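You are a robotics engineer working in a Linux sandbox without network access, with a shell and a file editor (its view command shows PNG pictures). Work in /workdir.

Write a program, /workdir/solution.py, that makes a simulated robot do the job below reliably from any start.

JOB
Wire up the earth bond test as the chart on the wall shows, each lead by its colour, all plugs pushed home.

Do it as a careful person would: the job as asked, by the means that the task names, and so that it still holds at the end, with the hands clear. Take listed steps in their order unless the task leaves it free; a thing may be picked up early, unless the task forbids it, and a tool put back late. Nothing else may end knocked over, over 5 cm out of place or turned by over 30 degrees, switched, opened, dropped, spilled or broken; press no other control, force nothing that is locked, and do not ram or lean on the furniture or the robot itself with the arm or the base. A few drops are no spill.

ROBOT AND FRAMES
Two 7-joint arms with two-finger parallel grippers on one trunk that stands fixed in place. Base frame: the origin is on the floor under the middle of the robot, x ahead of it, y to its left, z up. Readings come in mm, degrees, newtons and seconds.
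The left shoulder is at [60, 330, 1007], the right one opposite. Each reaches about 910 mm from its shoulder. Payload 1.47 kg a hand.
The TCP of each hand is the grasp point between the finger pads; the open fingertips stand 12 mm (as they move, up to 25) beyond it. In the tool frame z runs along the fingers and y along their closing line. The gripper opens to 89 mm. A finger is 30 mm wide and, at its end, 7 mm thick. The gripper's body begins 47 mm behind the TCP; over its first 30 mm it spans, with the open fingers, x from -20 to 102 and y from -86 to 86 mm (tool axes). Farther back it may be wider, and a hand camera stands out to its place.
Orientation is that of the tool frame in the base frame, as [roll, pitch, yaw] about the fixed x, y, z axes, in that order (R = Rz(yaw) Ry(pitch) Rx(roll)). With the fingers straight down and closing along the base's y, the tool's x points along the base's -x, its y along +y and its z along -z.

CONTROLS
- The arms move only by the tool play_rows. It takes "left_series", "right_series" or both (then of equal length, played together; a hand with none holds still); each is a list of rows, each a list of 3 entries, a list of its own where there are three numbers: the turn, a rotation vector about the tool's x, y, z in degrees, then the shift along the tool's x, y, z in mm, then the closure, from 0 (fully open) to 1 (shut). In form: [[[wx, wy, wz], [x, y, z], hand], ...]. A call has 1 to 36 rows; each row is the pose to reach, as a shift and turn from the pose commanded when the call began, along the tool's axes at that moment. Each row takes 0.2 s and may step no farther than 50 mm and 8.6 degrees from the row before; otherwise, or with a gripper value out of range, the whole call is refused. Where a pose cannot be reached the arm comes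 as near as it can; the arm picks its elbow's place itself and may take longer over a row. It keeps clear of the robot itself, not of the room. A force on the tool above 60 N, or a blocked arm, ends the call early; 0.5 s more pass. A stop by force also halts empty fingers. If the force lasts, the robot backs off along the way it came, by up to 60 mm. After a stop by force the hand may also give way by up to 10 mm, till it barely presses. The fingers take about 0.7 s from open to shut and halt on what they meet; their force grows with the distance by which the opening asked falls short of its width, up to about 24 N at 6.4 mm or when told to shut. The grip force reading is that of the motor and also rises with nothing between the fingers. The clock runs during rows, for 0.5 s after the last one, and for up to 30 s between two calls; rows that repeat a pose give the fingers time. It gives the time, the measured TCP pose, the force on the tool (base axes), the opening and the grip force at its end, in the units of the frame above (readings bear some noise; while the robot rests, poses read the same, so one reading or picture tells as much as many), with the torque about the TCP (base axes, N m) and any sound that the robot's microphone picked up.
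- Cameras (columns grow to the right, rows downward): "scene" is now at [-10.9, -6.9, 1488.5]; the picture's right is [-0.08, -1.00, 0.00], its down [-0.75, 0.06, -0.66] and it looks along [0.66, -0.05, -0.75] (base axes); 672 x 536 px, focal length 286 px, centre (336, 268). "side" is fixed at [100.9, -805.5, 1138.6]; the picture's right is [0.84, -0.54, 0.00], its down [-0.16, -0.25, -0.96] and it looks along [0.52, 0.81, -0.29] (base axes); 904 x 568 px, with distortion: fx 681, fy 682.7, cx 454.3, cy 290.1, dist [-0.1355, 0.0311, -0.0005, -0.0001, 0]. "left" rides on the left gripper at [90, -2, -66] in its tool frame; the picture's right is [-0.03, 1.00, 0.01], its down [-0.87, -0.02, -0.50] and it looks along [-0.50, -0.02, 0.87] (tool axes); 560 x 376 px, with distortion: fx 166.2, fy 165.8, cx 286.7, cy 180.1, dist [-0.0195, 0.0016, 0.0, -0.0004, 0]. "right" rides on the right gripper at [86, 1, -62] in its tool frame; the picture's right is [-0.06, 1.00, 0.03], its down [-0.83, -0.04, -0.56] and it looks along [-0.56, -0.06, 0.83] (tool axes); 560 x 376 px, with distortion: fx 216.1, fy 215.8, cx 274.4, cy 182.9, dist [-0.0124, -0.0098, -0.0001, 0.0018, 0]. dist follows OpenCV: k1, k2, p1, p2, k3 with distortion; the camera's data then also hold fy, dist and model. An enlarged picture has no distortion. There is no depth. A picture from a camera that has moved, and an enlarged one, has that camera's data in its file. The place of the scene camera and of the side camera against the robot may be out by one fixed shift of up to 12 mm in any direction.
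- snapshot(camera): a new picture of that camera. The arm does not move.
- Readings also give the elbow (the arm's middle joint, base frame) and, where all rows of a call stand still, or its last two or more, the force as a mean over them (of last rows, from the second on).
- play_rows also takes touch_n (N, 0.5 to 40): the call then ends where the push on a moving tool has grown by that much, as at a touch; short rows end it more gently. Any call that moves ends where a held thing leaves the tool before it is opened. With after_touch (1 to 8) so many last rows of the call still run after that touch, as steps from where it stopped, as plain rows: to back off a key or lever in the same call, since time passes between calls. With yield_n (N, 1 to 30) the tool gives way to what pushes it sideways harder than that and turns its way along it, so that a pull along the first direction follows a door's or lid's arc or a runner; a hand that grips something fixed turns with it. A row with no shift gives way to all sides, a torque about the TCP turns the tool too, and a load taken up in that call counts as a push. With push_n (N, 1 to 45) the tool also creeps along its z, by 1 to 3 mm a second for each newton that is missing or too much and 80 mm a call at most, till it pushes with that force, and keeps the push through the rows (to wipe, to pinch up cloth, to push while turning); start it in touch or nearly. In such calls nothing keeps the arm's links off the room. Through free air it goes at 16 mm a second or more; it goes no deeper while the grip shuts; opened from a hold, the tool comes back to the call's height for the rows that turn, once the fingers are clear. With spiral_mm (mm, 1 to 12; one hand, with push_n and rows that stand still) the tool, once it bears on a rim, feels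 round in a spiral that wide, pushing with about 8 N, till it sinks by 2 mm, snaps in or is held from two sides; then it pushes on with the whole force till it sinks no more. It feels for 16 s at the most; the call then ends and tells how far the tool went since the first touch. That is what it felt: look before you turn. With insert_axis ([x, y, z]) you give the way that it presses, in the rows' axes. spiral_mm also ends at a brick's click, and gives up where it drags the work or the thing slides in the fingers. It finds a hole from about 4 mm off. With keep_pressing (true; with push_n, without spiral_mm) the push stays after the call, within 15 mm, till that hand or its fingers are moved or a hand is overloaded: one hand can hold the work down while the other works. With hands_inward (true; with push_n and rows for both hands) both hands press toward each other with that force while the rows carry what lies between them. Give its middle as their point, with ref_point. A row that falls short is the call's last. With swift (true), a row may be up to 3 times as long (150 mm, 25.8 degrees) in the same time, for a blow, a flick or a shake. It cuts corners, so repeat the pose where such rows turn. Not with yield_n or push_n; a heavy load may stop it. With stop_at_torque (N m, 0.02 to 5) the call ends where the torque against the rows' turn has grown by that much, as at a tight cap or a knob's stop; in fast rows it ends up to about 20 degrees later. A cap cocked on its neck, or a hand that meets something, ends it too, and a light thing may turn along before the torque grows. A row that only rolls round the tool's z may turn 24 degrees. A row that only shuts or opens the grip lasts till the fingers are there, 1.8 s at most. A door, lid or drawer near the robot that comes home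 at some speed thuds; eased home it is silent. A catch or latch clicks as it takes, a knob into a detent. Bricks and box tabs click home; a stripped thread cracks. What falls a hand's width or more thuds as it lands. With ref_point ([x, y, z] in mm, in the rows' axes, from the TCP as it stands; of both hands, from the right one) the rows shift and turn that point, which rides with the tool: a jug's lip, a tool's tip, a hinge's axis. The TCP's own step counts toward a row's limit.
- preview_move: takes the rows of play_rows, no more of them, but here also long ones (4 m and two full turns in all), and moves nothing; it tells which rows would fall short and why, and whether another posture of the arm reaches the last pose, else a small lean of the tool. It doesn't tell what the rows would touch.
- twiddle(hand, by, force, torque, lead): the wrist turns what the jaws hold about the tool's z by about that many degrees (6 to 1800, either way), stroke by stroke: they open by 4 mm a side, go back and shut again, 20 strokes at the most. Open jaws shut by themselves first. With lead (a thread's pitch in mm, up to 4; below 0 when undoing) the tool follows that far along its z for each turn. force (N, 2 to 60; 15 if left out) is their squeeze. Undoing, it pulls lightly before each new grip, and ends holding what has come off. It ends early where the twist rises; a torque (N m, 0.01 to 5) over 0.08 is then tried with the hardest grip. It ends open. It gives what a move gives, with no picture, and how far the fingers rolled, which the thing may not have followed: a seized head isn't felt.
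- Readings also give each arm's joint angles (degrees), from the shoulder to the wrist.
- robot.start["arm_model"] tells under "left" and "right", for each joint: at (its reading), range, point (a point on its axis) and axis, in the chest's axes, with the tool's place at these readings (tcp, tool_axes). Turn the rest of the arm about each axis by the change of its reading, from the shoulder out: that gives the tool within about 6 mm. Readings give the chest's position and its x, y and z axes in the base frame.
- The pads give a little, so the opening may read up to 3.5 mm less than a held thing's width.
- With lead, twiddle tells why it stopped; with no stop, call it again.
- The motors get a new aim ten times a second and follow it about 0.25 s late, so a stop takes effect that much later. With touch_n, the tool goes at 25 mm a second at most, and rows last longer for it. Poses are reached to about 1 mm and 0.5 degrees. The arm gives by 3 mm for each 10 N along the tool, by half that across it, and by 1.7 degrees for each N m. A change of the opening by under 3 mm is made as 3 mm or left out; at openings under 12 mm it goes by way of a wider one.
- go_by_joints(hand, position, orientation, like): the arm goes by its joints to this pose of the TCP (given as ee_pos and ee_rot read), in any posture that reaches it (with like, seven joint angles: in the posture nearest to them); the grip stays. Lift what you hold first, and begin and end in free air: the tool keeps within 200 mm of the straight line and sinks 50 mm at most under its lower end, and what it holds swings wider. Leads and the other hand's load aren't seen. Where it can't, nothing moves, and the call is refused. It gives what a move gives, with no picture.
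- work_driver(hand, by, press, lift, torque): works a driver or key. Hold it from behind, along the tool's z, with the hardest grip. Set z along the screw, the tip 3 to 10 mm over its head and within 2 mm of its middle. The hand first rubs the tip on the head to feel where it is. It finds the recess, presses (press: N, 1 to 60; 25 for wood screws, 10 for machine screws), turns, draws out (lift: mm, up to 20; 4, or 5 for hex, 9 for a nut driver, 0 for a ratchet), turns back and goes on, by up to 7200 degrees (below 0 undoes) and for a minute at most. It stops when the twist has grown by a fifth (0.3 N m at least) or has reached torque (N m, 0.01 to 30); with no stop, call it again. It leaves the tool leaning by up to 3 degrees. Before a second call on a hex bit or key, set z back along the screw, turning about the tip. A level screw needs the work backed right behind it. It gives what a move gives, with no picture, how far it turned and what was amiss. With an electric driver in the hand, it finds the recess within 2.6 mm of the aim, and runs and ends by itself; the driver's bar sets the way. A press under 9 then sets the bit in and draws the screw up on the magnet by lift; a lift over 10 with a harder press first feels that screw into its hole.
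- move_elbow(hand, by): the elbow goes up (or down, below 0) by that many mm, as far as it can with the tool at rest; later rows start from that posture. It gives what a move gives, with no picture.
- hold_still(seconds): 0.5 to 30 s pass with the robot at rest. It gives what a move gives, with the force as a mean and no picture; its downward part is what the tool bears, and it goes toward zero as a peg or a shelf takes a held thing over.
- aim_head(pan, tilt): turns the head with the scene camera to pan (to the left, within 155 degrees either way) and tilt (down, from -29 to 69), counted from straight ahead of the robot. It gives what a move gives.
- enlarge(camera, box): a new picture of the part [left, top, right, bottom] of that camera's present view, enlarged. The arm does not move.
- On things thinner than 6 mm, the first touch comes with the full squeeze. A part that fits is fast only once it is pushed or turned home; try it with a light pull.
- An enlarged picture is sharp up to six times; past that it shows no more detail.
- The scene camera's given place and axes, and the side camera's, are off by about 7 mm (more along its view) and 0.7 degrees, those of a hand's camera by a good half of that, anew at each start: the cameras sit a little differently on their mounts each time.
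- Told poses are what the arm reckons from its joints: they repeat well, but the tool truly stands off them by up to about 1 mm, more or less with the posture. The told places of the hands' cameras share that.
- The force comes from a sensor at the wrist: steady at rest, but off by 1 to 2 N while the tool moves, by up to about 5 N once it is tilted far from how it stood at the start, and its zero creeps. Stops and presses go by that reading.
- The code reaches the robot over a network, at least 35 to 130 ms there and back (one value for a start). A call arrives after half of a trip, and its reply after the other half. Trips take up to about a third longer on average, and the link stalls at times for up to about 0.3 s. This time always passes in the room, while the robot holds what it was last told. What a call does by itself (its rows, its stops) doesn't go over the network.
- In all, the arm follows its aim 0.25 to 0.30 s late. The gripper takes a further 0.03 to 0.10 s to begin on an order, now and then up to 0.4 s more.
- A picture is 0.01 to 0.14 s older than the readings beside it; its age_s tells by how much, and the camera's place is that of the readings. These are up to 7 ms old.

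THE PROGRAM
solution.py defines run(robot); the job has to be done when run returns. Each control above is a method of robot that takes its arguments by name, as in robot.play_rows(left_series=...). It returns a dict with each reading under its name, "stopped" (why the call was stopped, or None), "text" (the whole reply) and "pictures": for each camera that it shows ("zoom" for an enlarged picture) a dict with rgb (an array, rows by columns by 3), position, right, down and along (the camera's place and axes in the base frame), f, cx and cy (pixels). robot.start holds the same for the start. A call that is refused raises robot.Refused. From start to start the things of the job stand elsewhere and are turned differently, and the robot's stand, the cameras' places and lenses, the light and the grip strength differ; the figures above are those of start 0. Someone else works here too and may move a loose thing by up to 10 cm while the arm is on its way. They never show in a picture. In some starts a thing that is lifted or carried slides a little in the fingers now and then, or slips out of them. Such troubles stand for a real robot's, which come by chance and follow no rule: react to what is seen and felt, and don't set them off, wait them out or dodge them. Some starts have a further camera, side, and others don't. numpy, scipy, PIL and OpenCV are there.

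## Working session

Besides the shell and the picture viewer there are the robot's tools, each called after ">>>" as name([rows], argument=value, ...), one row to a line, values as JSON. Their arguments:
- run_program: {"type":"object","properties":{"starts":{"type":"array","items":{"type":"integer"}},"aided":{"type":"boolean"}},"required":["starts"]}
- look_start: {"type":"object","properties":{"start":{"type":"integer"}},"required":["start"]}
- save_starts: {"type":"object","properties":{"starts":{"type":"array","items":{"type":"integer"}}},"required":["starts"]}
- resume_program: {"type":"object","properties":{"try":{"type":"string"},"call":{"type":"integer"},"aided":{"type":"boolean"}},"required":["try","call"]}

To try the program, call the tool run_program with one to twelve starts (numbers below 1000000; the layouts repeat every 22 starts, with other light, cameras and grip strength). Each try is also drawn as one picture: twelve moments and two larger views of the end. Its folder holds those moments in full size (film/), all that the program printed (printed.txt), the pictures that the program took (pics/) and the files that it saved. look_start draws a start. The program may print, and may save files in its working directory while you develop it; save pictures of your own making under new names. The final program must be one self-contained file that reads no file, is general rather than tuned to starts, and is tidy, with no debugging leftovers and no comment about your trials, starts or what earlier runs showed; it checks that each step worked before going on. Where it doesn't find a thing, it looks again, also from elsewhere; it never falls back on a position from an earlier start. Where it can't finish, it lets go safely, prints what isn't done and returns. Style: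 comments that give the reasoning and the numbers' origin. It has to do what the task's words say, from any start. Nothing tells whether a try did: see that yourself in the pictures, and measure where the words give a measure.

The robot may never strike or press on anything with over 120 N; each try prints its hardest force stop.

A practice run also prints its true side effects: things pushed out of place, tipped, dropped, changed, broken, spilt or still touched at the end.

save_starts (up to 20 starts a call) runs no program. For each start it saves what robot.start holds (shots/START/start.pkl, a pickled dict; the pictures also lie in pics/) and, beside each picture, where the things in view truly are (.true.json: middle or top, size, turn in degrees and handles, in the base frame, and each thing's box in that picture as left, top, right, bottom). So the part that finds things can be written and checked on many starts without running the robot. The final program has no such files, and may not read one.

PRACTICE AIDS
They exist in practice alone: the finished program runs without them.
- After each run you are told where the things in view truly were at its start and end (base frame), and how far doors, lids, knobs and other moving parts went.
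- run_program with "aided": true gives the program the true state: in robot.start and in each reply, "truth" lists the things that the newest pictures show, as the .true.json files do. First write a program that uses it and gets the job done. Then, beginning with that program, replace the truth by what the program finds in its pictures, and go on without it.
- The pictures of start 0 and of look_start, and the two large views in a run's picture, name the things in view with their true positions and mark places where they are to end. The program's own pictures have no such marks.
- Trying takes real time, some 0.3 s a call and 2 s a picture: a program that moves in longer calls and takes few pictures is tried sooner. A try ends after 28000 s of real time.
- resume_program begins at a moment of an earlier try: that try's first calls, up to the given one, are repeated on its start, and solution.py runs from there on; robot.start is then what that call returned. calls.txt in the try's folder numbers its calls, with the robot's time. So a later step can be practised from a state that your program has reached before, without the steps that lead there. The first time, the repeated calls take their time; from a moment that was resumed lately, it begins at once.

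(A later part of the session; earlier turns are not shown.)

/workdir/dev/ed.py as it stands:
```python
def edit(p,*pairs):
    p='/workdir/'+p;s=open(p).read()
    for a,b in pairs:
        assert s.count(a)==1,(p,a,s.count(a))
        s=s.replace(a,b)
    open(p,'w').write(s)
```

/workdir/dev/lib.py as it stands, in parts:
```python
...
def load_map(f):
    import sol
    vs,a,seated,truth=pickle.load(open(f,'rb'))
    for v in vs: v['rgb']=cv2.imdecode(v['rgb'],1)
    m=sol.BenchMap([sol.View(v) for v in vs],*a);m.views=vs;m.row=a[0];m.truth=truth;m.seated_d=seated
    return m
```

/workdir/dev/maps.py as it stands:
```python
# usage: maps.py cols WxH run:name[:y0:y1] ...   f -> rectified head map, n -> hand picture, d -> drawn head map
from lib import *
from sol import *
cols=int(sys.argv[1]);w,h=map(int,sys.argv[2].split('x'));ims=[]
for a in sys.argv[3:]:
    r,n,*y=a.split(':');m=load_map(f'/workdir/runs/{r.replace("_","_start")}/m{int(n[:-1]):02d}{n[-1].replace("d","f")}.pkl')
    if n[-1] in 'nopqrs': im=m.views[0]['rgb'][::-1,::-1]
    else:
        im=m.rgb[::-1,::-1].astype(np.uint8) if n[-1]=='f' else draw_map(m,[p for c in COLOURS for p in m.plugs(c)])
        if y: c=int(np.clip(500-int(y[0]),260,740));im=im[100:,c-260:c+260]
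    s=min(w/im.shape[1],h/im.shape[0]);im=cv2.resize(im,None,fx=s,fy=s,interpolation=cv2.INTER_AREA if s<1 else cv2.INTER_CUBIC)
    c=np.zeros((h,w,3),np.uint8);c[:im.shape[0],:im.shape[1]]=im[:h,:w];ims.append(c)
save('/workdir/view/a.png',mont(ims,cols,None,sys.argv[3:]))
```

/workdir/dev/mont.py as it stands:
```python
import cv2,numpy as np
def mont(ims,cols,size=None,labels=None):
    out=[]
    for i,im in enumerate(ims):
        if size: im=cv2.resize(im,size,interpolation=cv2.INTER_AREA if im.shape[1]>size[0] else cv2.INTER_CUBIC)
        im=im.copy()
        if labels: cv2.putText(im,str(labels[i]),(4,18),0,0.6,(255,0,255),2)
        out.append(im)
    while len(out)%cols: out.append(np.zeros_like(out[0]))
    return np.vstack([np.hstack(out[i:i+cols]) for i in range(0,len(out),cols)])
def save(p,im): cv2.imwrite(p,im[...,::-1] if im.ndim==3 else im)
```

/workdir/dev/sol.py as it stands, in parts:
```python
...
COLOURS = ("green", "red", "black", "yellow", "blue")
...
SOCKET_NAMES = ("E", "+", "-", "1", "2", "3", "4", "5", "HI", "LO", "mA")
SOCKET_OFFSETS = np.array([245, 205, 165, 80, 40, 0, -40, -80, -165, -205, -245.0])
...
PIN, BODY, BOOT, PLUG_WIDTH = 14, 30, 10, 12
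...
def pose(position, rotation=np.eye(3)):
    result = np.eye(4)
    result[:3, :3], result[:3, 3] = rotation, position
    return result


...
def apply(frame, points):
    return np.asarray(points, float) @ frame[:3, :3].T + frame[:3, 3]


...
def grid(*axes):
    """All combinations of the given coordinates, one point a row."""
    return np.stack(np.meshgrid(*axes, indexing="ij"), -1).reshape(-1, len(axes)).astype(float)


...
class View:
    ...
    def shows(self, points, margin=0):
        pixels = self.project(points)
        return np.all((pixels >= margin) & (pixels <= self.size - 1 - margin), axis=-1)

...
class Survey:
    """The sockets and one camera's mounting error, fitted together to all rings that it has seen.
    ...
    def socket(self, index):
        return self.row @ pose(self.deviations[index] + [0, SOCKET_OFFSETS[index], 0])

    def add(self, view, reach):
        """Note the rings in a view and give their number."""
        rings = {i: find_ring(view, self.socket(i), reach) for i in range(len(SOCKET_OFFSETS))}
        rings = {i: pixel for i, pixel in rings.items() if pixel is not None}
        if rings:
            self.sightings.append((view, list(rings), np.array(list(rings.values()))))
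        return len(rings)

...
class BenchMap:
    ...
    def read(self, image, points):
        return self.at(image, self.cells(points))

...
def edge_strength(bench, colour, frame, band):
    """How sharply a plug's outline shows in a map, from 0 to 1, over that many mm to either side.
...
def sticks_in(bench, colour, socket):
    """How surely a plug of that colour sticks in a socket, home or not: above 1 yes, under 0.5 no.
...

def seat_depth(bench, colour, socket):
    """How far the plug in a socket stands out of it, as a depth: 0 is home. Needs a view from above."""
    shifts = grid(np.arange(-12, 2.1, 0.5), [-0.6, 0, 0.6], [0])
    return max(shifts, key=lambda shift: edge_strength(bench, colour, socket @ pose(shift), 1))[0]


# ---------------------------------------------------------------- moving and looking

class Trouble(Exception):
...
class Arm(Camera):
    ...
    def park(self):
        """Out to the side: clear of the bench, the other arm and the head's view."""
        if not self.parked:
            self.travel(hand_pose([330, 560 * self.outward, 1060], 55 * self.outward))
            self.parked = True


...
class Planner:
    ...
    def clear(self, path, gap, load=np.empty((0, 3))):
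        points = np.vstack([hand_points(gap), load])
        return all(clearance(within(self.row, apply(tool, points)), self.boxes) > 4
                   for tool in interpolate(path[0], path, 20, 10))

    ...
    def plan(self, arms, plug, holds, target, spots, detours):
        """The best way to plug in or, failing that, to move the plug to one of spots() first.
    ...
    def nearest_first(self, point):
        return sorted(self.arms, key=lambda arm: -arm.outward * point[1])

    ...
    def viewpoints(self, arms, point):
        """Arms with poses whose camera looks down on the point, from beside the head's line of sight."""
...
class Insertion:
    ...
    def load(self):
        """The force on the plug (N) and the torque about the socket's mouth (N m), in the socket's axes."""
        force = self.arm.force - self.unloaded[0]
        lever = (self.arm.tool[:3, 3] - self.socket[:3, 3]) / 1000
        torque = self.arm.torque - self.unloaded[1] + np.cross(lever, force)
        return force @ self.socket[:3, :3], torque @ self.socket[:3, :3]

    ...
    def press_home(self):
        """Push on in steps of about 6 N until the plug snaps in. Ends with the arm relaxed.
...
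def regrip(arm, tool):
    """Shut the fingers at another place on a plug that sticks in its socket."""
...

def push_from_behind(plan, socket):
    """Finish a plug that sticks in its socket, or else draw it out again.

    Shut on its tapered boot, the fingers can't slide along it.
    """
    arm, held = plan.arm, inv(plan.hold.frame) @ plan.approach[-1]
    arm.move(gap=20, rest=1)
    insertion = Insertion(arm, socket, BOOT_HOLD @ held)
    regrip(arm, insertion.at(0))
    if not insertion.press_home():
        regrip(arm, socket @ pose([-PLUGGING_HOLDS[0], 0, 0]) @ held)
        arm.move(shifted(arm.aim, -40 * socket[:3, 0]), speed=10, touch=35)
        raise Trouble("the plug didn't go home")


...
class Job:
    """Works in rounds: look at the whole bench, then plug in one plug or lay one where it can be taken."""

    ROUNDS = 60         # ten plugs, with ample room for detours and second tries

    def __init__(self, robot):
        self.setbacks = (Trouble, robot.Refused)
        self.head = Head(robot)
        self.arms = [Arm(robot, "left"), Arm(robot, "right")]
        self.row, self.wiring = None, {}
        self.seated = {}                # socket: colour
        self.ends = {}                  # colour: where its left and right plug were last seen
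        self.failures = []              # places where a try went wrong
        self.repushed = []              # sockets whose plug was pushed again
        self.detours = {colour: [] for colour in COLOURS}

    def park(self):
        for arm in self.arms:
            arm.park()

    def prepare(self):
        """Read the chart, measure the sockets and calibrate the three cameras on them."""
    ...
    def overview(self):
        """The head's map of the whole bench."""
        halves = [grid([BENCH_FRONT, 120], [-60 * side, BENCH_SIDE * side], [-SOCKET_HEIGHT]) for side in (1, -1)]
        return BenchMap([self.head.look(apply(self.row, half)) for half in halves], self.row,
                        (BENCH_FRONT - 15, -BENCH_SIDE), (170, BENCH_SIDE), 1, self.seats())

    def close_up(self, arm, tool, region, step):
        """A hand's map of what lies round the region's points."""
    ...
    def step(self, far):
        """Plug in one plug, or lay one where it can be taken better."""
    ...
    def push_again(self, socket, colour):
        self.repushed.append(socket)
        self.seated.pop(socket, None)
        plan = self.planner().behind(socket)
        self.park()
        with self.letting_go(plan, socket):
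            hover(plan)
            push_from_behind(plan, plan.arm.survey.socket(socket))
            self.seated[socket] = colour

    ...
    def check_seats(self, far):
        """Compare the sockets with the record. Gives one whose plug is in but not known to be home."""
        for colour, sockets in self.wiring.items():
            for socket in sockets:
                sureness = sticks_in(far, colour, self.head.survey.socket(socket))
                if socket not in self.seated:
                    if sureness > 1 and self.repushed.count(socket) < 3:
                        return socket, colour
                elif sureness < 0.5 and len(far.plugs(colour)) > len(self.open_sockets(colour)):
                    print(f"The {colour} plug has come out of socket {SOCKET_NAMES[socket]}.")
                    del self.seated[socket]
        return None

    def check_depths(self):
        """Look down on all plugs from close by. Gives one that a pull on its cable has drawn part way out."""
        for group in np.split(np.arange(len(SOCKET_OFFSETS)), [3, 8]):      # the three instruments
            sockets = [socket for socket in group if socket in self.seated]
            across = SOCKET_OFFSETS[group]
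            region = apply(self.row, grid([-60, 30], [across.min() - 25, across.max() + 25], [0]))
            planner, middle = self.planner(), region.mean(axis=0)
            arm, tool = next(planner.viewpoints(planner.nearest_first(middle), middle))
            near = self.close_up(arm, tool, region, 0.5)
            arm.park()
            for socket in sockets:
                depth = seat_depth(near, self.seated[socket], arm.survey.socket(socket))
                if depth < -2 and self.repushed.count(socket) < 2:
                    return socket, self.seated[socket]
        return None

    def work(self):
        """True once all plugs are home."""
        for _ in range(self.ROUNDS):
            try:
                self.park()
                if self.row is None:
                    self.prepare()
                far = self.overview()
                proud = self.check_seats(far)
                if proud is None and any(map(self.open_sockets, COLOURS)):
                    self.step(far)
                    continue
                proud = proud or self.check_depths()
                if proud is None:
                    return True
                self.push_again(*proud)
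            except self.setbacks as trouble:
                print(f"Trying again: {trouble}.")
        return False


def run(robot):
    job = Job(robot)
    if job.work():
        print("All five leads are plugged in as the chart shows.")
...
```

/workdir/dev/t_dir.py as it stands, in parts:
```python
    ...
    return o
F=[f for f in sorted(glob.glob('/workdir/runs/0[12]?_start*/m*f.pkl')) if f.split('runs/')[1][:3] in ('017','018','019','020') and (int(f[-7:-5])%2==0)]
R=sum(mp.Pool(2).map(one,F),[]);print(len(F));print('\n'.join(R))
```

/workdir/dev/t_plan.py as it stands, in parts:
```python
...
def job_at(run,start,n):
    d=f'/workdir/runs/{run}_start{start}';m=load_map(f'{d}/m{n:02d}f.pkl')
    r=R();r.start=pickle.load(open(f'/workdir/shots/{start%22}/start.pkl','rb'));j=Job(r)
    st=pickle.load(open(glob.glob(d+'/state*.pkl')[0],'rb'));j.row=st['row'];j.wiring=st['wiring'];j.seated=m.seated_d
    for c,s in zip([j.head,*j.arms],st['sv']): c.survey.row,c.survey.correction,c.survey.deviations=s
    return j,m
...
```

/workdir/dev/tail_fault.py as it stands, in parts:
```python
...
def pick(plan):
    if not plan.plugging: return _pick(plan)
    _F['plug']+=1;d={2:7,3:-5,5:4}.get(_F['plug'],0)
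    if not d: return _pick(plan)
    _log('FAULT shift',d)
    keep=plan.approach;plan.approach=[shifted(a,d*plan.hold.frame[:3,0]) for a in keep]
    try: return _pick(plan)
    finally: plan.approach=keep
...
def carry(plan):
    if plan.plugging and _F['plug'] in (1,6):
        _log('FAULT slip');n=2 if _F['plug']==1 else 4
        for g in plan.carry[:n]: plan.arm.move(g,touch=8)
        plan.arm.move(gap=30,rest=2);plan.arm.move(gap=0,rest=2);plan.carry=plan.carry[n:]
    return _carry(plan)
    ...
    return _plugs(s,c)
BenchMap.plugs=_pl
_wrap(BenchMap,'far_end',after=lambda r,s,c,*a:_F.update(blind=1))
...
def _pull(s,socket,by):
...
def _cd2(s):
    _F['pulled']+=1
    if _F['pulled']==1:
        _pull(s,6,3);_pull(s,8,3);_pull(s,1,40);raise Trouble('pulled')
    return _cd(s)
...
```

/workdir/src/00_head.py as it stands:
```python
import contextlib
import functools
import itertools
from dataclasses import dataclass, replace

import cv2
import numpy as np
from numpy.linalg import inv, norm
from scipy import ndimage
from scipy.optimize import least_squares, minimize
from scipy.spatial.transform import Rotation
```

>>> run_program(starts=[57,54,63,64], aided=true)

```text
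start 57: the program ran to its end; ended at 1555 s after 949 calls; force stops 0; side effects: none; picture: runs/021_start57/film.png
truly, at the start (base frame, mm): green lead middle [483.0, 326.0, 736.0]; green plug middle [597.0, 365.0, 739.0], turned -98.0 degrees; green plug middle [576.0, 310.0, 739.0], turned -75.0 degrees; red lead middle [450.0, 181.0, 736.0]; red plug middle [489.0, 299.0, 739.0], turned -57.0 degrees; red plug middle [581.0, 195.0, 739.0], turned -49.0 degrees; black lead middle [462.0, 13.0, 735.0]; black plug middle [528.0, 62.0, 739.0], turned -60.0 degrees; black plug middle [594.0, 34.0, 739.0], turned -49.0 degrees; yellow lead middle [453.0, -120.0, 736.0]; yellow plug middle [573.0, -77.0, 739.0], turned -70.0 degrees; yellow plug middle [537.0, -126.0, 739.0], turned -75.0 degrees; blue lead middle [546.0, -225.0, 735.0]; blue plug middle [646.0, -159.0, 739.0], turned -94.0 degrees; blue plug middle [624.0, -204.0, 739.0], turned -63.0 degrees
truly, at the end (base frame, mm): green lead middle [533.0, 193.0, 752.0]; green plug middle [626.0, 275.0, 776.0], turned -84.0 degrees; green plug middle [642.0, 111.0, 776.0], turned -84.0 degrees; red lead middle [559.0, 101.0, 765.0]; red plug middle [624.0, 252.0, 739.0], turned -31.0 degrees; red plug middle [650.0, 31.0, 776.0], turned -84.0 degrees; black lead middle [546.0, 102.0, 752.0]; black plug middle [633.0, 195.0, 776.0], turned -84.0 degrees; black plug middle [654.0, -9.0, 776.0], turned -84.0 degrees; yellow lead middle [559.0, -41.0, 751.0]; yellow plug middle [646.0, 71.0, 776.0], turned -84.0 degrees; yellow plug middle [666.0, -133.0, 776.0], turned -84.0 degrees; blue lead middle [569.0, -146.0, 753.0]; blue plug middle [658.0, -48.0, 776.0], turned -84.0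 degrees; blue plug middle [671.0, -173.0, 776.0], turned -84.0 degrees; round brush middle [479.0, -602.0, 782.0], turned -51.0 degrees
Trying again: the lead slipped out of the fingers.
Trying again: the plug slipped out of the fingers.
Trying again: the fingers shut to 0.0 mm.
Trying again: the lead is caught.
Trying again: the lead is caught.
Trying again: the lead is caught.
Trying again: the lead is caught.
Trying again: something is under the fingers.
Trying again: the fingers shut to 0.0 mm.
Trying again: no way was found to take the red plug.
Trying again: no way was found to take the red plug.
Trying again: no way was found to take the red plug.
Trying again: no way was found to take the red plug.
Trying again: no way was found to take the red plug.
Trying again: no way was found to take the red plug.
Trying again: no way was found to take the red plug.
Trying again: no way was found to take the red plug.
Trying again: pulled.
Trying again: the plug didn't go home.
Trying again: the plug didn't go home.
All five leads are plugged in as the chart shows.
seated 10 maps 41

start 54: the program ran to its end; ended at 1672 s after 911 calls; force stops 0; side effects: none; picture: runs/021_start54/film.png
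truly, at the start (base frame, mm): green lead middle [493.0, 509.0, 744.0]; green plug middle [564.0, 581.0, 747.0], turned -66.0 degrees; green plug middle [606.0, 540.0, 747.0], turned -46.0 degrees; red lead middle [536.0, 391.0, 745.0]; red plug middle [640.0, 446.0, 747.0], turned -97.0 degrees; red plug middle [646.0, 327.0, 747.0], turned -104.0 degrees; black lead middle [560.0, 45.0, 744.0]; black plug middle [643.0, 77.0, 747.0], turned -88.0 degrees; black plug middle [676.0, 57.0, 747.0], turned -76.0 degrees; yellow lead middle [447.0, 103.0, 743.0]; yellow plug middle [560.0, 164.0, 747.0], turned -58.0 degrees; yellow plug middle [534.0, 74.0, 747.0], turned -86.0 degrees; blue lead middle [647.0, -221.0, 744.0]; blue plug middle [734.0, -162.0, 747.0], turned -79.0 degrees; blue plug middle [764.0, -222.0, 747.0], turned -71.0 degrees
truly, at the end (base frame, mm): green lead middle [585.0, 327.0, 760.0]; green plug middle [677.0, 419.0, 784.0], turned -83.0 degrees; green plug middle [697.0, 255.0, 784.0], turned -83.0 degrees; red lead middle [612.0, 292.0, 762.0]; red plug middle [682.0, 379.0, 784.0], turned 132.0 degrees; red plug middle [706.0, 175.0, 784.0], turned -84.0 degrees; black lead middle [620.0, 265.0, 767.0]; black plug middle [687.0, 339.0, 784.0], turned -84.0 degrees; black plug middle [710.0, 136.0, 785.0], turned -84.0 degrees; yellow lead middle [634.0, 84.0, 766.0]; yellow plug middle [701.0, 215.0, 784.0], turned -83.0 degrees; yellow plug middle [725.0, 11.0, 784.0], turned -58.0 degrees; blue lead middle [619.0, 23.0, 760.0]; blue plug middle [715.0, 96.0, 784.0], turned -83.0 degrees; blue plug middle [729.0, -28.0, 784.0], turned -83.0 degrees; round brush middle [585.0, -557.0, 795.0], turned -65.0 degrees
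Trying again: the lead slipped out of the fingers.
Trying again: the plug slipped out of the fingers.
Trying again: pulled.
The red plug has come out of socket +.
Trying again: the fingers shut to 0.0 mm.
Trying again: the plug didn't go home.
Trying again: the black plug isn't where it was seen.
Trying again: the black plug isn't where it was seen.
Trying again: the plug didn't go home.
All five leads are plugged in as the chart shows.
seated 10 maps 33

start 63: the program ran to its end; ended at 1489 s after 897 calls; force stops 0; side effects: none; picture: runs/021_start63/film.png
truly, at the start (base frame, mm): green lead middle [568.0, 295.0, 747.0]; green plug middle [626.0, 363.0, 751.0], turned -53.0 degrees; green plug middle [681.0, 341.0, 751.0], turned -59.0 degrees; red lead middle [421.0, 198.0, 747.0]; red plug middle [529.0, 219.0, 751.0], turned -100.0 degrees; red plug middle [514.0, 111.0, 751.0], turned -126.0 degrees; black lead middle [440.0, 21.0, 747.0]; black plug middle [508.0, 55.0, 751.0], turned -129.0 degrees; black plug middle [564.0, -8.0, 751.0], turned -87.0 degrees; yellow lead middle [407.0, -104.0, 747.0]; yellow plug middle [538.0, -144.0, 751.0], turned -115.0 degrees; yellow plug middle [442.0, -196.0, 751.0], turned -134.0 degrees; blue lead middle [434.0, -336.0, 747.0]; blue plug middle [520.0, -330.0, 751.0], turned -143.0 degrees; blue plug middle [517.0, -458.0, 751.0], turned -141.0 degrees
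truly, at the end (base frame, mm): green lead middle [497.0, 104.0, 762.0]; green plug middle [603.0, 175.0, 788.0], turned -94.0 degrees; green plug middle [591.0, 10.0, 788.0], turned -94.0 degrees; red lead middle [508.0, 60.0, 768.0]; red plug middle [600.0, 135.0, 788.0], turned 86.0 degrees; red plug middle [585.0, -69.0, 788.0], turned -94.0 degrees; black lead middle [509.0, 3.0, 778.0]; black plug middle [597.0, 95.0, 788.0], turned -94.0 degrees; black plug middle [581.0, -109.0, 788.0], turned 86.0 degrees; yellow lead middle [484.0, -127.0, 765.0]; yellow plug middle [588.0, -30.0, 788.0], turned -94.0 degrees; yellow plug middle [573.0, -234.0, 788.0], turned -94.0 degrees; blue lead middle [473.0, -218.0, 763.0]; blue plug middle [580.0, -149.0, 788.0], turned -94.0 degrees; blue plug middle [571.0, -274.0, 788.0], turned -94.0 degrees; cleaner bottle middle [450.0, -653.0, 800.0], turned -93.0 degrees
Trying again: the lead slipped out of the fingers.
Trying again: the plug slipped out of the fingers.
Trying again: pulled.
The red plug has come out of socket +.
Trying again: no plug was felt in the socket.
Trying again: the fingers shut to 0.0 mm.
Trying again: the fingers shut to 0.0 mm.
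Trying again: the lead is caught.
The yellow plug has come out of socket HI.
All five leads are plugged in as the chart shows.
seated 10 maps 29

start 64: the program ran to its end; ended at 1357 s after 822 calls; force stops 0; side effects: none; picture: runs/021_start64/film.png
truly, at the start (base frame, mm): green lead middle [403.0, 315.0, 737.0]; green plug middle [454.0, 434.0, 741.0], turned -52.0 degrees; green plug middle [527.0, 322.0, 741.0], turned -54.0 degrees; red lead middle [373.0, 160.0, 740.0]; red plug middle [491.0, 149.0, 741.0], turned -80.0 degrees; red plug middle [449.0, 172.0, 741.0], turned -82.0 degrees; black lead middle [427.0, 98.0, 738.0]; black plug middle [552.0, 60.0, 741.0], turned -120.0 degrees; black plug middle [511.0, 58.0, 741.0], turned -106.0 degrees; yellow lead middle [385.0, -7.0, 737.0]; yellow plug middle [512.0, 14.0, 741.0], turned -85.0 degrees; yellow plug middle [456.0, -47.0, 741.0], turned -88.0 degrees; blue lead middle [345.0, -240.0, 736.0]; blue plug middle [464.0, -159.0, 741.0], turned -58.0 degrees; blue plug middle [423.0, -267.0, 741.0], turned -80.0 degrees
truly, at the end (base frame, mm): green lead middle [500.0, 252.0, 754.0]; green plug middle [600.0, 342.0, 778.0], turned -88.0 degrees; green plug middle [605.0, 178.0, 778.0], turned -88.0 degrees; red lead middle [511.0, 188.0, 755.0]; red plug middle [608.0, 98.0, 778.0], turned 92.0 degrees; red plug middle [602.0, 302.0, 778.0], turned 60.0 degrees; black lead middle [519.0, 151.0, 758.0]; black plug middle [603.0, 262.0, 778.0], turned -88.0 degrees; black plug middle [609.0, 58.0, 778.0], turned -89.0 degrees; yellow lead middle [516.0, 32.0, 754.0]; yellow plug middle [607.0, 137.0, 778.0], turned -88.0 degrees; yellow plug middle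 [613.0, -67.0, 778.0], turned -88.0 degrees; blue lead middle [512.0, -51.0, 753.0]; blue plug middle [611.0, 18.0, 778.0], turned -88.0 degrees; blue plug middle [615.0, -107.0, 778.0], turned -88.0 degrees; round brush middle [438.0, -498.0, 787.0], turned -145.0 degrees
Trying again: the lead slipped out of the fingers.
Trying again: the plug slipped out of the fingers.
Trying again: pulled.
The red plug has come out of socket +.
Trying again: the plug didn't go home.
Trying again: the plug didn't go home.
All five leads are plugged in as the chart shows.
seated 10 maps 25
```

```bash
cd /workdir && python3 dev/brief.py 021 60 | sed 's/TROUBLE //g; s/no way was found to take the/noway/g' | cut -c1-2300; for s in 57 64; do grep -A2 FINISH runs/021_start$s/log.txt | grep ins | cut -c1-260; done; cd dev; python3 maps.py 2 620x420 021_57:41f:150 021_57:41n
```

```text
54: 1Y <FAULT slip> <the lead slipped out of the fingers> 2Y <FAULT shift 7>(p0)boot14N 3Y <FAULT shift -5> 4R 5R <FAULT shift 4> 6Km90 7Km80 8Km20 9K[-9/-7] <FAULT slip>(p0)0N!nosnap <the plug slipped out of the fingers> 10Km20 11K 12K[-21/-13]m4 13K[-21/-21] 14G 15B 16B 17G?^m60 18G <FAULT pull 6 3> <FAULT pull 8 3> <FAULT pull 1 40> <play_rows ['heard: pop']> <seats? 1S:0.47> 20Rm60 21R[-23/-23]m80 <the fingers shut to 0.0 mm> 22R[-20/-20]m60 23R <DEPTHS 0.5 0.5 0.5 0.5 0.5 0.5 -3.0> <FINISH (np.int64(6), 'black')> <play_rows ['heard: pop']>(p0)43N!nosnap <the plug didn't go home> <seats? 6O:0.88> 25K <the black plug isn't where it was seen> <seats? 6O:0.90> 26K <the black plug isn't where it was seen> <seats? 6O:0.86> 27K^m24 <seats? 6O:0.89> 28K^m60 <seats? 6O:0.90> 29K(p1)16N <DEPTHS 0.5 -0.5 0.5 0.0 0.5 0.5 0.5 0.0 -3.5> <FINISH (np.int64(8), 'yellow')> <play_rows ['heard: pop']>(p0)45N!nosnap <the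 plug didn't go home> 31Ym60 32Y <DEPTHS 0.5 0.5 0.5 0.0 0.0 0.0 0.0 0.0 0.0 -0.5> <END 0.6 1.2 0.9 0.7 1.1 0.1 0.5 0.3 0.4 -0.3>
57: 1Km60 2K <FAULT slip> <play_rows ['heard: thud']> <the lead slipped out of the fingers> 3K <FAULT shift 7>(p0)boot19N 4K <FAULT shift -5> 5Y 6Y <FAULT shift 4> 7Rm60 8R <FAULT slip>(p0)0N!nosnap <the plug slipped out of the fingers> <seats? 5O:0.83> 9Rm90 <seats? 5O:0.75> 10R[-25/-24]m60 11R 12Rm24 <the fingers shut to 0.0 mm> 13Rm70 <the lead is caught> 14Rm80(h2.9) <the lead is caught> 15Rm70 <the lead is caught> 16G 17Rm70 <the lead is caught> 18Bm60 19B 20B 21Rm60 <something is under the fingers> 22Rm90 <the fingers shut to 0.0 mm> 23R <noway red plug> 24R <noway red plug> 25R <noway red plug> 26R <noway red plug> 27G?^m60 28R <noway red plug> 29G 30R <noway red plug> 31R <noway red plug> 32R <noway red plug> 33R?^m60 34Rm20 35R <FAULT pull 6 3> <FAULT pull 8 3> <FAULT pull 1 40> <play_rows ['heard: pop']> <seats? 1S:0.65> <DEPTHS 1.0 1.5 0.0 0.0 0.5 0.5 -3.0> <FINISH (np.int64(6), 'black')> <play_rows ['heard: pop']>(p0)42N!nosnap <the plug didn't go home> <seats? 1S:0.66> 38K <seats? 1S:0.67> <DEPTHS 1.0 2.0 0.5 0.0 0.5 0.5 0.5 0.0 -5.5> <FINISH (np.int64(8), 'yellow')> <play_rows ['heard: pop']>(p0)42N!nosnap <the plug didn't go home> <seats? 1S:0.67> 40Y <seats? 1S:0.67> <DEPTHS 1.0 2.0 -0.5 0.0 0.0 0.0 0.5 0.0 0.5 0.5> <END 0.6 0.1 MISSING 0.0 -0.5 -0.0 0.1 -0.5 0.1 0.5>
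63: 1R <FAULT slip> <the lead slipped out of the fingers> 2R <FAULT shift 7>(p0)boot20N 3R <FAULT shift -5> 4Km60 5K 6Km4 7K <FAULT shift 4> 8Y <FAULT slip> <play_rows ['heard: thud']>(p0)0N!nosnap <the plug slipped out of the fingers> 9Ym60 10Y 11Y 12G 13B 14B 15G?^m60 16G <FAULT pull 6 3> <play_rows ['heard: pop']> <FAULT pull 8 3> <play_rows ['heard: pop']> <FAULT pull 1 40> <play_rows ['heard: pop']> <seats? 1S:0.00 6S:0.73> 18Rm60 <seats? 6S:0.57> 19R(p0)boot43N <seats? 6S:0.70> <DEPTHS 1.0 0.0 1.0 -0.5 -0.5 -0.5 -10.0> <FINISH (np.int64(6), 'black')>(p0)0N!nosnap <no plug was felt in the socket> <seats? 6O:0.62> 21Km90 <the fingers shut to 0.0 mm> <seats? 6O:0.70> 22Km110 <the fingers shut to 0.0 mm> <seats? 6O:0.67> 23Km80(h3.1) <the lead is caught> <seats? 6O:0.64> 24Km160 <seats? 8S:0.00> 25K 26Ym180 27Ym80 28Y <DEPTHS 1.0 0.5 0.5 0.0 -0.5 -0.5 -1.0 -0.5 0.0 0.5> <END -0.1 -0.3 -0.2 -0.7 -0.4 -1.8 -0.4 -0.9 -0.0 -0.1>
64: 1G <FAULT slip> <play_rows ['heard: thud']> <the lead slipped out of the fingers> 2G <FAULT shift 7> 3R <FAULT shift -5>(h4.9)(p4)12N 4Rm70 5R(h1.4) 6Km4 7K <FAULT shift 4> 8K <FAULT slip>(p0)0N!nosnap <the plug slipped out of the fingers> 9Km100 10K[-13/-11] 11Y 12Y 13B[-7/0] 14B 15G?^m60(h1.5) 16G <FAULT pull 6 3> <FAULT pull 8 3> <FAULT pull 1 40> <play_rows ['heard: pop']> <seats? 1S:0.00> 18Rm110 19Rm60 20R <DEPTHS 0.0 -1.0 -0.5 -0.5 -0.5 -1.0 -4.0> <FINISH (np.int64(6), 'black')> <play_rows ['stopped in row 2 (left hand): the arm was blocke> <play_rows ['heard: pop']>(p0)40N!nosnap <the plug didn't go home> 22K <DEPTHS 0.0 -1.0 -0.5 -0.5 -0.5 -0.5 -0.5 -0.5 -3.0> <FINISH (np.int64(8), 'yellow')> <play_rows ['stopped in row 3 (right hand): the arm was block> <play_rows ['heard: pop']>(p0)40N!nosnap <the plug didn't go home> 24Y <DEPTHS 0.0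 -1.0 -0.5 -0.5 -0.5 -0.5 -0.5 -0.5 0.0 0.0> <END -0.4 -0.4 0.4 0.2 0.2 -0.0 0.4 0.2 0.8 1.0>
[823 1350s]   ins p0 | 0.3/6y-2 0.4/9y-2 1.6/12y-2 3.5/14y-2 3.6/18y-2 3.6/20 3.5/26y-3 3.5/29y-2 3.4/34y-3 3.2/36 3.3/41y-3 3.0/39 2.9/42y-2 2.7/41 2.5/42M2,-0 turn [1.9 1.2] true [-0.2 39.4  0.2]
[898 1471s]   ins p0 | 0.2/6y-2 0.3/9 1.3/12y-2 1.6/17y-2 5.3/13 5.3/19 5.1/26y-3 5.0/28y-2 4.7/32 4.7/37y-2 4.5/39y-2 4.4/41 4.4/42y-2 turn [3.4 1. ] true [  0.3 -40.7   0.2]
```

View /workdir/view/a.png

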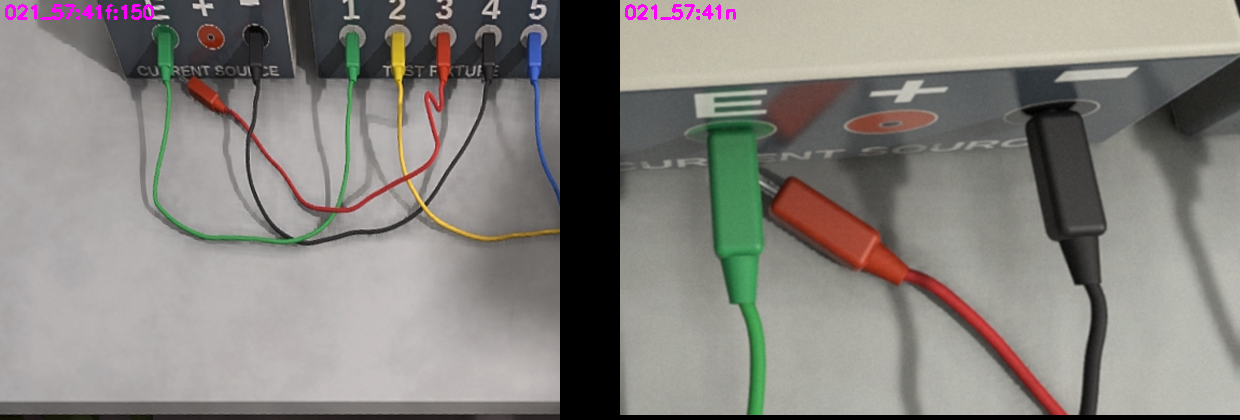

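```bash
cd /workdir/dev; cat > t_seat.py <<'EOF'
from lib import *
from sol import *
import glob,re,multiprocessing as mp
cv2.setNumThreads(1)
def one(d):
    st=pickle.load(open(glob.glob(d+'/state*.pkl')[0],'rb'));o=[]
    for f in sorted(glob.glob(d+'/m??[nop].pkl')):
        vs,a,seated,truth=pickle.load(open(f,'rb'))
        if len(seated)<10: continue
        m=load_map(f);g=[[0,1,2],[3,4,5,6,7],[8,9]]['nop'.index(f[-5])];far=load_map(f[:-5]+'f.pkl')
        mid=apply(m.row,[0,SOCKET_OFFSETS[g].mean(),0]);S=Survey(0);S.row,_,S.deviations=st['sv'][1 if mid[1]>0 else 2]
        for i in g:
            c=seated[i];s=S.socket(i);dp=seat_depth(m,c,s)
            e=max(edge_strength(m,c,s@pose([dp,y,0]),1) for y in(-.6,0,.6))
            t=min(norm(np.array(t['centre'])-apply(s,[-13,0,0])) for t in far.truth if t['name'].startswith(c+' plug'))
            o.append((f[14:],i,c,dp,float(e),t,float(sticks_in(m,c,s))))
    return o
R=sum(mp.Pool(2).map(one,[d for d in sorted(glob.glob('/workdir/runs/0[12]?_start*')) if d[14:17] in('017','018','019','021')]),[])
for c in COLOURS: print(c,np.sort([r[4] for r in R if r[2]==c and r[5]<8])[:6].round(2),np.sort([r[6] for r in R if r[2]==c and r[5]<8])[:6].round(2))
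for r in R:
    if r[5]>=8: print(r[:4],np.round(r[4:],2))
EOF
timeout 570 python3 t_seat.py
```

```text
green [0.37 0.62 0.62 0.64 0.66 0.66] [0.91 1.16 1.25 1.25 1.25 1.25]
red [0.6  0.64 0.64 0.65 0.68 0.68] [0.62 1.25 1.25 1.25 1.25 1.25]
black [0.52 0.55 0.58 0.64 0.66 0.66] [0.62 1.04 1.25 1.25 1.25 1.25]
yellow [0.36 0.39 0.63 0.66 0.66 0.66] [1.04 1.25 1.25 1.25 1.25 1.25]
blue [0.39 0.43 0.61 0.62 0.64 0.65] [1.25 1.25 1.25 1.25 1.25 1.25]
('021_start57/m37n.pkl', 1, 'red', np.float64(1.5)) [ 0.18 40.88  0.39]
('021_start57/m39n.pkl', 1, 'red', np.float64(2.0)) [ 0.19 40.88  0.34]
('021_start57/m41n.pkl', 1, 'red', np.float64(2.0)) [ 0.18 40.88  0.37]
('021_start63/m20o.pkl', 6, 'black', np.float64(-10.0)) [ 0.18 39.88  0.  ]
```

```bash
cd /workdir/dev; python3 - <<'EOF'
from ed import edit
s=open('../src/55_stereo.py').read()
edit('src/55_stereo.py',(s[s.index('def seat_depth'):],'''def seat_depth(bench, colour, socket):
    """How deep a plug sits in a socket: 0 is home, -PIN if none shows. Needs a view from above."""
    strength, depth = max((edge_strength(bench, colour, socket @ pose(shift), 1), shift[0])
                          for shift in grid(np.arange(-12, 2.1, 0.5), [-0.6, 0, 0.6], [0]))
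    return depth if strength > 0.27 else -PIN       # a plug's outline gives about 0.6, stray edges 0.2


'''))
s=open('../src/80_skills.py').read()
edit('src/80_skills.py',
('''def push_from_behind(plan, socket):
    """Finish a plug that sticks in its socket, or else draw it out again.
''','''def push_from_behind(plan, socket, must_snap=True):
    """Finish a plug that sticks in its socket. If it must snap in and doesn't, draw it out again.
'''),
("    if not insertion.press_home():\n        regrip(","    if not insertion.press_home() and must_snap:\n        regrip("))
s=open('../src/90_job.py').read()
edit('src/90_job.py',
('''        self.repushed.append(socket)
        self.seated.pop(socket, None)
''','''        """Feel for a doubtful plug and push it; if that didn't help before, it is begun anew.

        One that was drawn out by only a few millimetres doesn't snap again, so the next look decides.
        """
        self.repushed.append(socket)
        self.seated.pop(socket, None)
'''),
("push_from_behind(plan, plan.arm.survey.socket(socket))","push_from_behind(plan, plan.arm.survey.socket(socket), must_snap=self.repushed.count(socket) == 2)"),
('''        self.ends = {} ''','''        self.confirmed = set()          # sockets whose plug was seen to be home in the last check
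        self.ends = {} '''),
("    ROUNDS = 60         # ten plugs, with ample room for detours and second tries\n","    ROUNDS = 60         # ten plugs, with ample room for detours and second tries\n    REPUSHES = 3        # for each socket\n"),
("self.repushed.count(socket) < 3:","self.repushed.count(socket) < self.REPUSHES:"),
(s[s.index('    def check_depths'):],'''    def check_depths(self):
        """Look down on all plugs from close by, as a pull on a cable may have drawn one out. Gives such a one."""
        for group in np.split(np.arange(len(SOCKET_OFFSETS)), [3, 8]):      # the three instruments
            across = SOCKET_OFFSETS[group]
            region = apply(self.row, grid([-60, 30], [across.min() - 25, across.max() + 25], [0]))
            planner, middle = self.planner(), region.mean(axis=0)
            arm, tool = next(planner.viewpoints(planner.nearest_first(middle), middle))
            near = self.close_up(arm, tool, region, 0.5)
            arm.park()
            depths = {socket: seat_depth(near, colour, arm.survey.socket(socket))
                      for socket, colour in self.seated.items() if socket in group}
            # A view can make all its plugs look deeper than they are; between them it is good to a millimetre.
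            limit = max(np.median(list(depths.values())), 0) - 1.7
            for socket, depth in depths.items():
                if depth > limit:
                    self.confirmed.add(socket)
                elif self.repushed.count(socket) < self.REPUSHES:
                    return socket, self.seated[socket]
        return None

    def work(self):
        for _ in range(self.ROUNDS):
            self.confirmed.clear()
            try:
                self.park()
                if self.row is None:
                    self.prepare()
                far = self.overview()
                doubtful = self.check_seats(far)
                if doubtful is None and any(map(self.open_sockets, COLOURS)):
                    self.step(far)
                    continue
                doubtful = doubtful or self.check_depths()
                if doubtful is None:
                    return
                self.push_again(*doubtful)
            except self.setbacks as trouble:
                print(f"Trying again: {trouble}.")
        with contextlib.suppress(*self.setbacks):
            self.park()

    def undone(self):
        if not self.wiring:
            return ["all five leads"]
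        return [f"{colour} in {SOCKET_NAMES[socket]}" + " (in, but not seen to be home)" * (socket in self.seated)
                for colour, sockets in self.wiring.items() for socket in sockets if socket not in self.confirmed]


def run(robot):
    job = Job(robot)
    job.work()
    if job.undone():
        print("Not done:", "; ".join(job.undone()))
    else:
        print("All five leads are plugged in as the chart shows.")
'''))
s=open('../src/00_head.py').read()
open('../src/00_head.py','w').write('''"""Wire up the earth bond test: five leads, by colour, into the sockets that the wall chart shows.

The head finds the row of sockets and reads the chart. Each hand then measures the sockets, which also
calibrates the cameras. After that the work goes in rounds, each from a fresh look at the whole bench,
so a lead that has slipped or been moved is simply found again. A round takes one plug from above and
pushes it in until it snaps; a plug that lies awkwardly is first laid on a free spot. At the end the
hands look at how deep every plug sits.

Lengths are in mm and angles in degrees. Frames and poses are 4 x 4 matrices in the robot's base frame,
unless something else is said.
"""

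'''+s)
edit('dev/tail_fault.py',("_pull(s,6,3);_pull(s,8,3);_pull(s,1,40)","_pull(s,6,2);_pull(s,8,2);_pull(s,1,40)"),("d={2:7,3:-5,5:4}","d={2:7}"),("in (1,6)","in ()"),("BenchMap.plugs=_pl",""))
EOF
cat tail_dbg.py tail_fault.py > tail_both.py; ./build.sh dev/tail_both.py; awk 'length>118{print FILENAME": "FNR": "length}' ../src/*.py
python3 - <<'EOF'
import ast,collections,re
src=open('/workdir/dev/sol.py').read();t=ast.parse(src)
names=collections.Counter()
for n in ast.walk(t):
    if isinstance(n,ast.Name) and isinstance(n.ctx,ast.Load): names[n.id]+=1
    if isinstance(n,ast.Attribute) and isinstance(n.ctx,ast.Load): names[n.attr]+=1
for n in ast.walk(t):
    if isinstance(n,(ast.FunctionDef,ast.ClassDef)):
        if not names[n.name] and n.name!='__init__': print('unused',n.name)
    if isinstance(n,ast.FunctionDef):
        used={x.id for x in ast.walk(n) if isinstance(x,ast.Name) and isinstance(x.ctx,ast.Load)}
        st={x.id for x in ast.walk(n) if isinstance(x,ast.Name) and isinstance(x.ctx,ast.Store)}|{a.arg for a in n.args.args}
        if st-used-{'_'}: print(n.name,st-used-{'_'})
    if isinstance(n,ast.Name) and isinstance(n.ctx,ast.Store) and not names[n.id] and n.id!='_': print('var',n.id)
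    if isinstance(n,ast.Attribute) and isinstance(n.ctx,ast.Store) and not names[n.attr]: print('attr',n.attr)
EOF
```

```text
unused run
__init__ {'self'}
```

>>> run_program(starts=[56,61], aided=true)

```text
start 56: the program ran to its end; ended at 1068 s after 617 calls; force stops 0; side effects: none; picture: runs/022_start56/film.png
truly, at the start (base frame, mm): green lead middle [570.0, 324.0, 745.0]; green plug middle [617.0, 399.0, 748.0], turned -90.0 degrees; green plug middle [718.0, 332.0, 748.0], turned -56.0 degrees; red lead middle [459.0, 180.0, 745.0]; red plug middle [568.0, 237.0, 748.0], turned -87.0 degrees; red plug middle [547.0, 176.0, 748.0], turned -51.0 degrees; black lead middle [480.0, -16.0, 746.0]; black plug middle [539.0, 56.0, 748.0], turned -71.0 degrees; black plug middle [593.0, -1.0, 748.0], turned -82.0 degrees; yellow lead middle [485.0, -93.0, 745.0]; yellow plug middle [597.0, -34.0, 748.0], turned -70.0 degrees; yellow plug middle [580.0, -114.0, 748.0], turned -76.0 degrees; blue lead middle [484.0, -297.0, 745.0]; blue plug middle [576.0, -233.0, 748.0], turned -57.0 degrees; blue plug middle [588.0, -325.0, 748.0], turned -73.0 degrees
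truly, at the end (base frame, mm): green lead middle [559.0, 121.0, 762.0]; green plug middle [649.0, 237.0, 785.0], turned -85.0 degrees; green plug middle [664.0, 73.0, 785.0], turned -85.0 degrees; red lead middle [571.0, 73.0, 774.0]; red plug middle [652.0, 197.0, 785.0], turned 95.0 degrees; red plug middle [671.0, -7.0, 785.0], turned -85.0 degrees; black lead middle [572.0, 40.0, 760.0]; black plug middle [656.0, 157.0, 785.0], turned -85.0 degrees; black plug middle [675.0, -47.0, 785.0], turned -85.0 degrees; yellow lead middle [591.0, -96.0, 764.0]; yellow plug middle [667.0, 33.0, 785.0], turned -85.0 degrees; yellow plug middle [686.0, -171.0, 785.0], turned -85.0 degrees; blue lead middle [585.0, -146.0, 761.0]; blue plug middle [678.0, -87.0, 785.0], turned -85.0 degrees; blue plug middle [689.0, -211.0, 785.0], turned -85.0 degrees; round brush middle [557.0, -672.0, 792.0], turned -128.0 degrees
Trying again: the lead is caught.
Trying again: pulled.
The red plug has come out of socket +.
All five leads are plugged in as the chart shows.
seated 10 maps 19

start 61: the program ran to its end; ended at 1847 s after 1064 calls; force stops 0; side effects: none; picture: runs/022_start61/film.png
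truly, at the start (base frame, mm): green lead middle [390.0, 363.0, 735.0]; green plug middle [447.0, 409.0, 738.0], turned -79.0 degrees; green plug middle [533.0, 379.0, 738.0], turned -86.0 degrees; red lead middle [476.0, 299.0, 734.0]; red plug middle [591.0, 236.0, 738.0], turned -101.0 degrees; red plug middle [527.0, 282.0, 738.0], turned -93.0 degrees; black lead middle [461.0, 147.0, 734.0]; black plug middle [550.0, 196.0, 738.0], turned -81.0 degrees; black plug middle [582.0, 99.0, 738.0], turned -103.0 degrees; yellow lead middle [404.0, -17.0, 735.0]; yellow plug middle [494.0, 66.0, 738.0], turned -38.0 degrees; yellow plug middle [511.0, -38.0, 738.0], turned -86.0 degrees; blue lead middle [561.0, -225.0, 734.0]; blue plug middle [638.0, -165.0, 738.0], turned -83.0 degrees; blue plug middle [685.0, -228.0, 738.0], turned -84.0 degrees
truly, at the end (base frame, mm): green lead middle [503.0, 280.0, 750.0]; green plug middle [595.0, 381.0, 774.0], turned -85.0 degrees; green plug middle [610.0, 217.0, 774.0], turned -85.0 degrees; red lead middle [576.0, 205.0, 778.0]; red plug middle [598.0, 341.0, 774.0], turned 95.0 degrees; red plug middle [617.0, 137.0, 775.0], turned 95.0 degrees; black lead middle [521.0, 212.0, 746.0]; black plug middle [602.0, 301.0, 774.0], turned -85.0 degrees; black plug middle [620.0, 97.0, 774.0], turned -85.0 degrees; yellow lead middle [531.0, 56.0, 747.0]; yellow plug middle [613.0, 177.0, 774.0], turned -85.0 degrees; yellow plug middle [631.0, -28.0, 775.0], turned -85.0 degrees; blue lead middle [526.0, 1.0, 751.0]; blue plug middle [624.0, 57.0, 774.0], turned -85.0 degrees; blue plug middle [635.0, -67.0, 774.0], turned -85.0 degrees; round brush middle [460.0, -543.0, 782.0], turned -28.0 degrees
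Trying again: the lead is caught.
Trying again: the fingers shut to 16.3 mm.
Trying again: no way was found to take the red plug.
Trying again: no way was found to take the red plug.
Trying again: no way was found to take the red plug.
Trying again: no way was found to take the red plug.
Trying again: the lead is caught.
Trying again: something is under the fingers.
Trying again: something is under the fingers.
The red plug has come out of socket 3.
Trying again: the lead is caught.
Trying again: the lead is caught.
Trying again: pulled.
The red plug has come out of socket +.
Trying again: the plug didn't go home.
All five leads are plugged in as the chart shows.
seated 10 maps 42
```

```bash
cd /workdir && python3 dev/brief.py 022 60 | sed 's/TROUBLE //g; s/no way was found to take the/noway/g' | cut -c1-2000; grep -E "^\[.*(#[0-9]+ red|plan|TROUBLE)" runs/022_start61/log.txt | awk '/ red \[/{c=3} c-->0' | head -24 | cut -c1-110; cd dev; python3 maps.py 3 420x330 022_61:1f:130 022_61:7f:130 022_61:8f:130 022_61:9f:130 022_61:11f:130 022_61:20f:130
```

```text
56: 1Y 2Y <FAULT shift 7>(p0)boot9N 3Km60 4K <the lead is caught> <seats? 4S:1.01> 5K <seats? 4S:1.04> 6K <seats? 4S:1.04> 7B <seats? 4S:1.05> 8B 9R 10R 11Gm120 12G 13G <FAULT pull 6 2> <FAULT pull 8 2> <FAULT pull 1 40> <play_rows ['heard: pop']> <seats? 1S:0.00> 15Rm120 16R[-6/0](p0)31N <DEPTHS 0.5 0.5 0.5 0.0 0.0 0.0 -0.5 -3.0> <FINISH (6, 'black')>(p0)44N!nosnap <DEPTHS 0.5 0.5 0.5 -0.5 -0.5 -0.5 -0.5 0.0 -1.5 -4.0> <FINISH (8, 'yellow')>(p0)44N!nosnap <DEPTHS 0.5 0.5 0.5 0.0 0.0 0.0 -0.5 0.0 -1.0 -0.5> <END 0.1 0.1 -0.6 -0.2 -0.2 0.1 -0.6 -0.2 -0.6 -0.9>
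61: 1K 2K <FAULT shift 7>(p0)boot11N 3Y 4Y 5G 6G 7R <the lead is caught> 8Rm60 9Rm110 10B 11Bm70 12B 13R^m4 <the fingers shut to 16.3 mm> 14R^m110 15R(h4.0)(p4)8N 16R <noway red plug> 17R <noway red plug> 18R <noway red plug> 19R <noway red plug> 20R?^m130 <the lead is caught> 21R^m4 <something is under the fingers> 22R[-9/-11] <something is under the fingers> 23R[-8/-9]m60(h1.7) 24Rm60 25R^m90 <play_rows ['heard: pop']> <seats? 5S:0.00> 26R[-6/-1]m80 27R(h3.4) <the lead is caught> 28R[-7/-7] <the lead is caught> 29R(h2.8) 30R[-9/-9]m60 31Rm20 32R[-11/-4]m60 33R(p0)38N <FAULT pull 6 2> <FAULT pull 8 2> <FAULT pull 1 40> <play_rows ['heard: pop']> <seats? 1S:0.00> 35R(p0)28N <DEPTHS 0.0 2.0 0.5 -0.5 0.0 0.0 -3.5 -3.0> <FINISH (5, 'red')> <play_rows ['stopped in row 3 (left hand): the arm was blocke>(p0)40N!nosnap <DEPTHS 0.0 1.5 1.5 0.0 0.5 0.5 -2.5 -2.5> <FINISH (6, 'black')> <play_rows ['stopped in row 2 (left hand): the arm was blocke>(p0)40N!nosnap <DEPTHS 0.0 1.5 1.5 0.0 0.5 0.5 -2.5 0.5> <FINISH (5, 'red')> <play_rows ['stopped in row 3 (left hand): the arm was blocke> <play_rows ['heard: pop']>(p0)40N!nosnap <the plug didn't go home> 39R[-11/-6]m12(h1.7) 40R <seats? 3S:0.51> <DEPTHS 0.0 1.5 1.5 0.0 0.0 0.0 0.0 0.0 0.5 -2.5> <FINISH (8, 'yellow')> <play_rows ['stopped in row 3 (right hand): the arm was block>(p0)41N!nosnap <seats? 3S:0.51> <DEPTHS 1.0 1.5 0.5 0.0 0.5 0.0 0.0 0.5 1.0 0.5> <END 0.1 0.5 -0.4 0.5 0.0 -0.1 0.0 -0.1 0.4 0.3>
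[237 378s] #7 red [-92. 152. -37.] -1 -> 5  | red 0.56 0.54 blu 0.53 0.53
[240 383s]   plan left PLUG back 24 lean 8 yaw 2 5
[252 403s] TROUBLE the lead is caught
[255 404s] #8 red [-31. 102. -37.] -13 -> 1  | red 0.56 0.58 blu 0.53 0.52
[258 410s]   plan left MOVE to [-123.  311.   51.] back 60 lean 8 yaw -61 -43
[274 453s] #9 red [-102.   92.  -37.] -38 -> 5  | red 0.49 0.29 blu 0.52 0.52
[277 459s]   plan left MOVE to [-230.  373.   51.] back 110 lean 8 yaw -48 -59
[296 511s]   plan right PLUG back 24 lean 8 yaw 7 5
[371 644s] #13 red [-73. 255. -37.] 80 -> 5  | red 0.58 0.34
[374 649s]   plan left MOVE to [-72. 310.  51.] back 4 lean 8 yaw 65 5
[385 669s] TROUBLE the fingers shut to 16.3 mm
[388 671s] #14 red [-72. 252. -37.] 77 -> 5  | red 0.58 0.33
[391 676s]   plan left MOVE to [-154.  385.   51.] back 110 lean 8 yaw -46 -50
[407 718s] #15 red [-145.  328.  -37.] -8 -> 5  | red 0.52 0.50
[410 723s]   plan left PLUG back 20 lean 8 yaw -9 5
[452 797s] #16 red [-46.  26. -37.] 156 -> 1  | red 0.45
[452 797s] TROUBLE no way was found to take the red plug
[454 797s] #17 red [-46.  26. -37.] 156 -> 1  | red 0.46
[454 797s] TROUBLE no way was found to take the red plug
[456 797s] #18 red [-46.  26. -37.] 156 -> 1  | red 0.46
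[456 797s] TROUBLE no way was found to take the red plug
[458 797s] #19 red [-46.  26. -37.] 156 -> 1  | red 0.46
[458 797s] TROUBLE no way was found to take the red plug
[472 821s] #20 red [ 17.  63. -41.] -5 -> 1 HIDDEN | red 0.00
```

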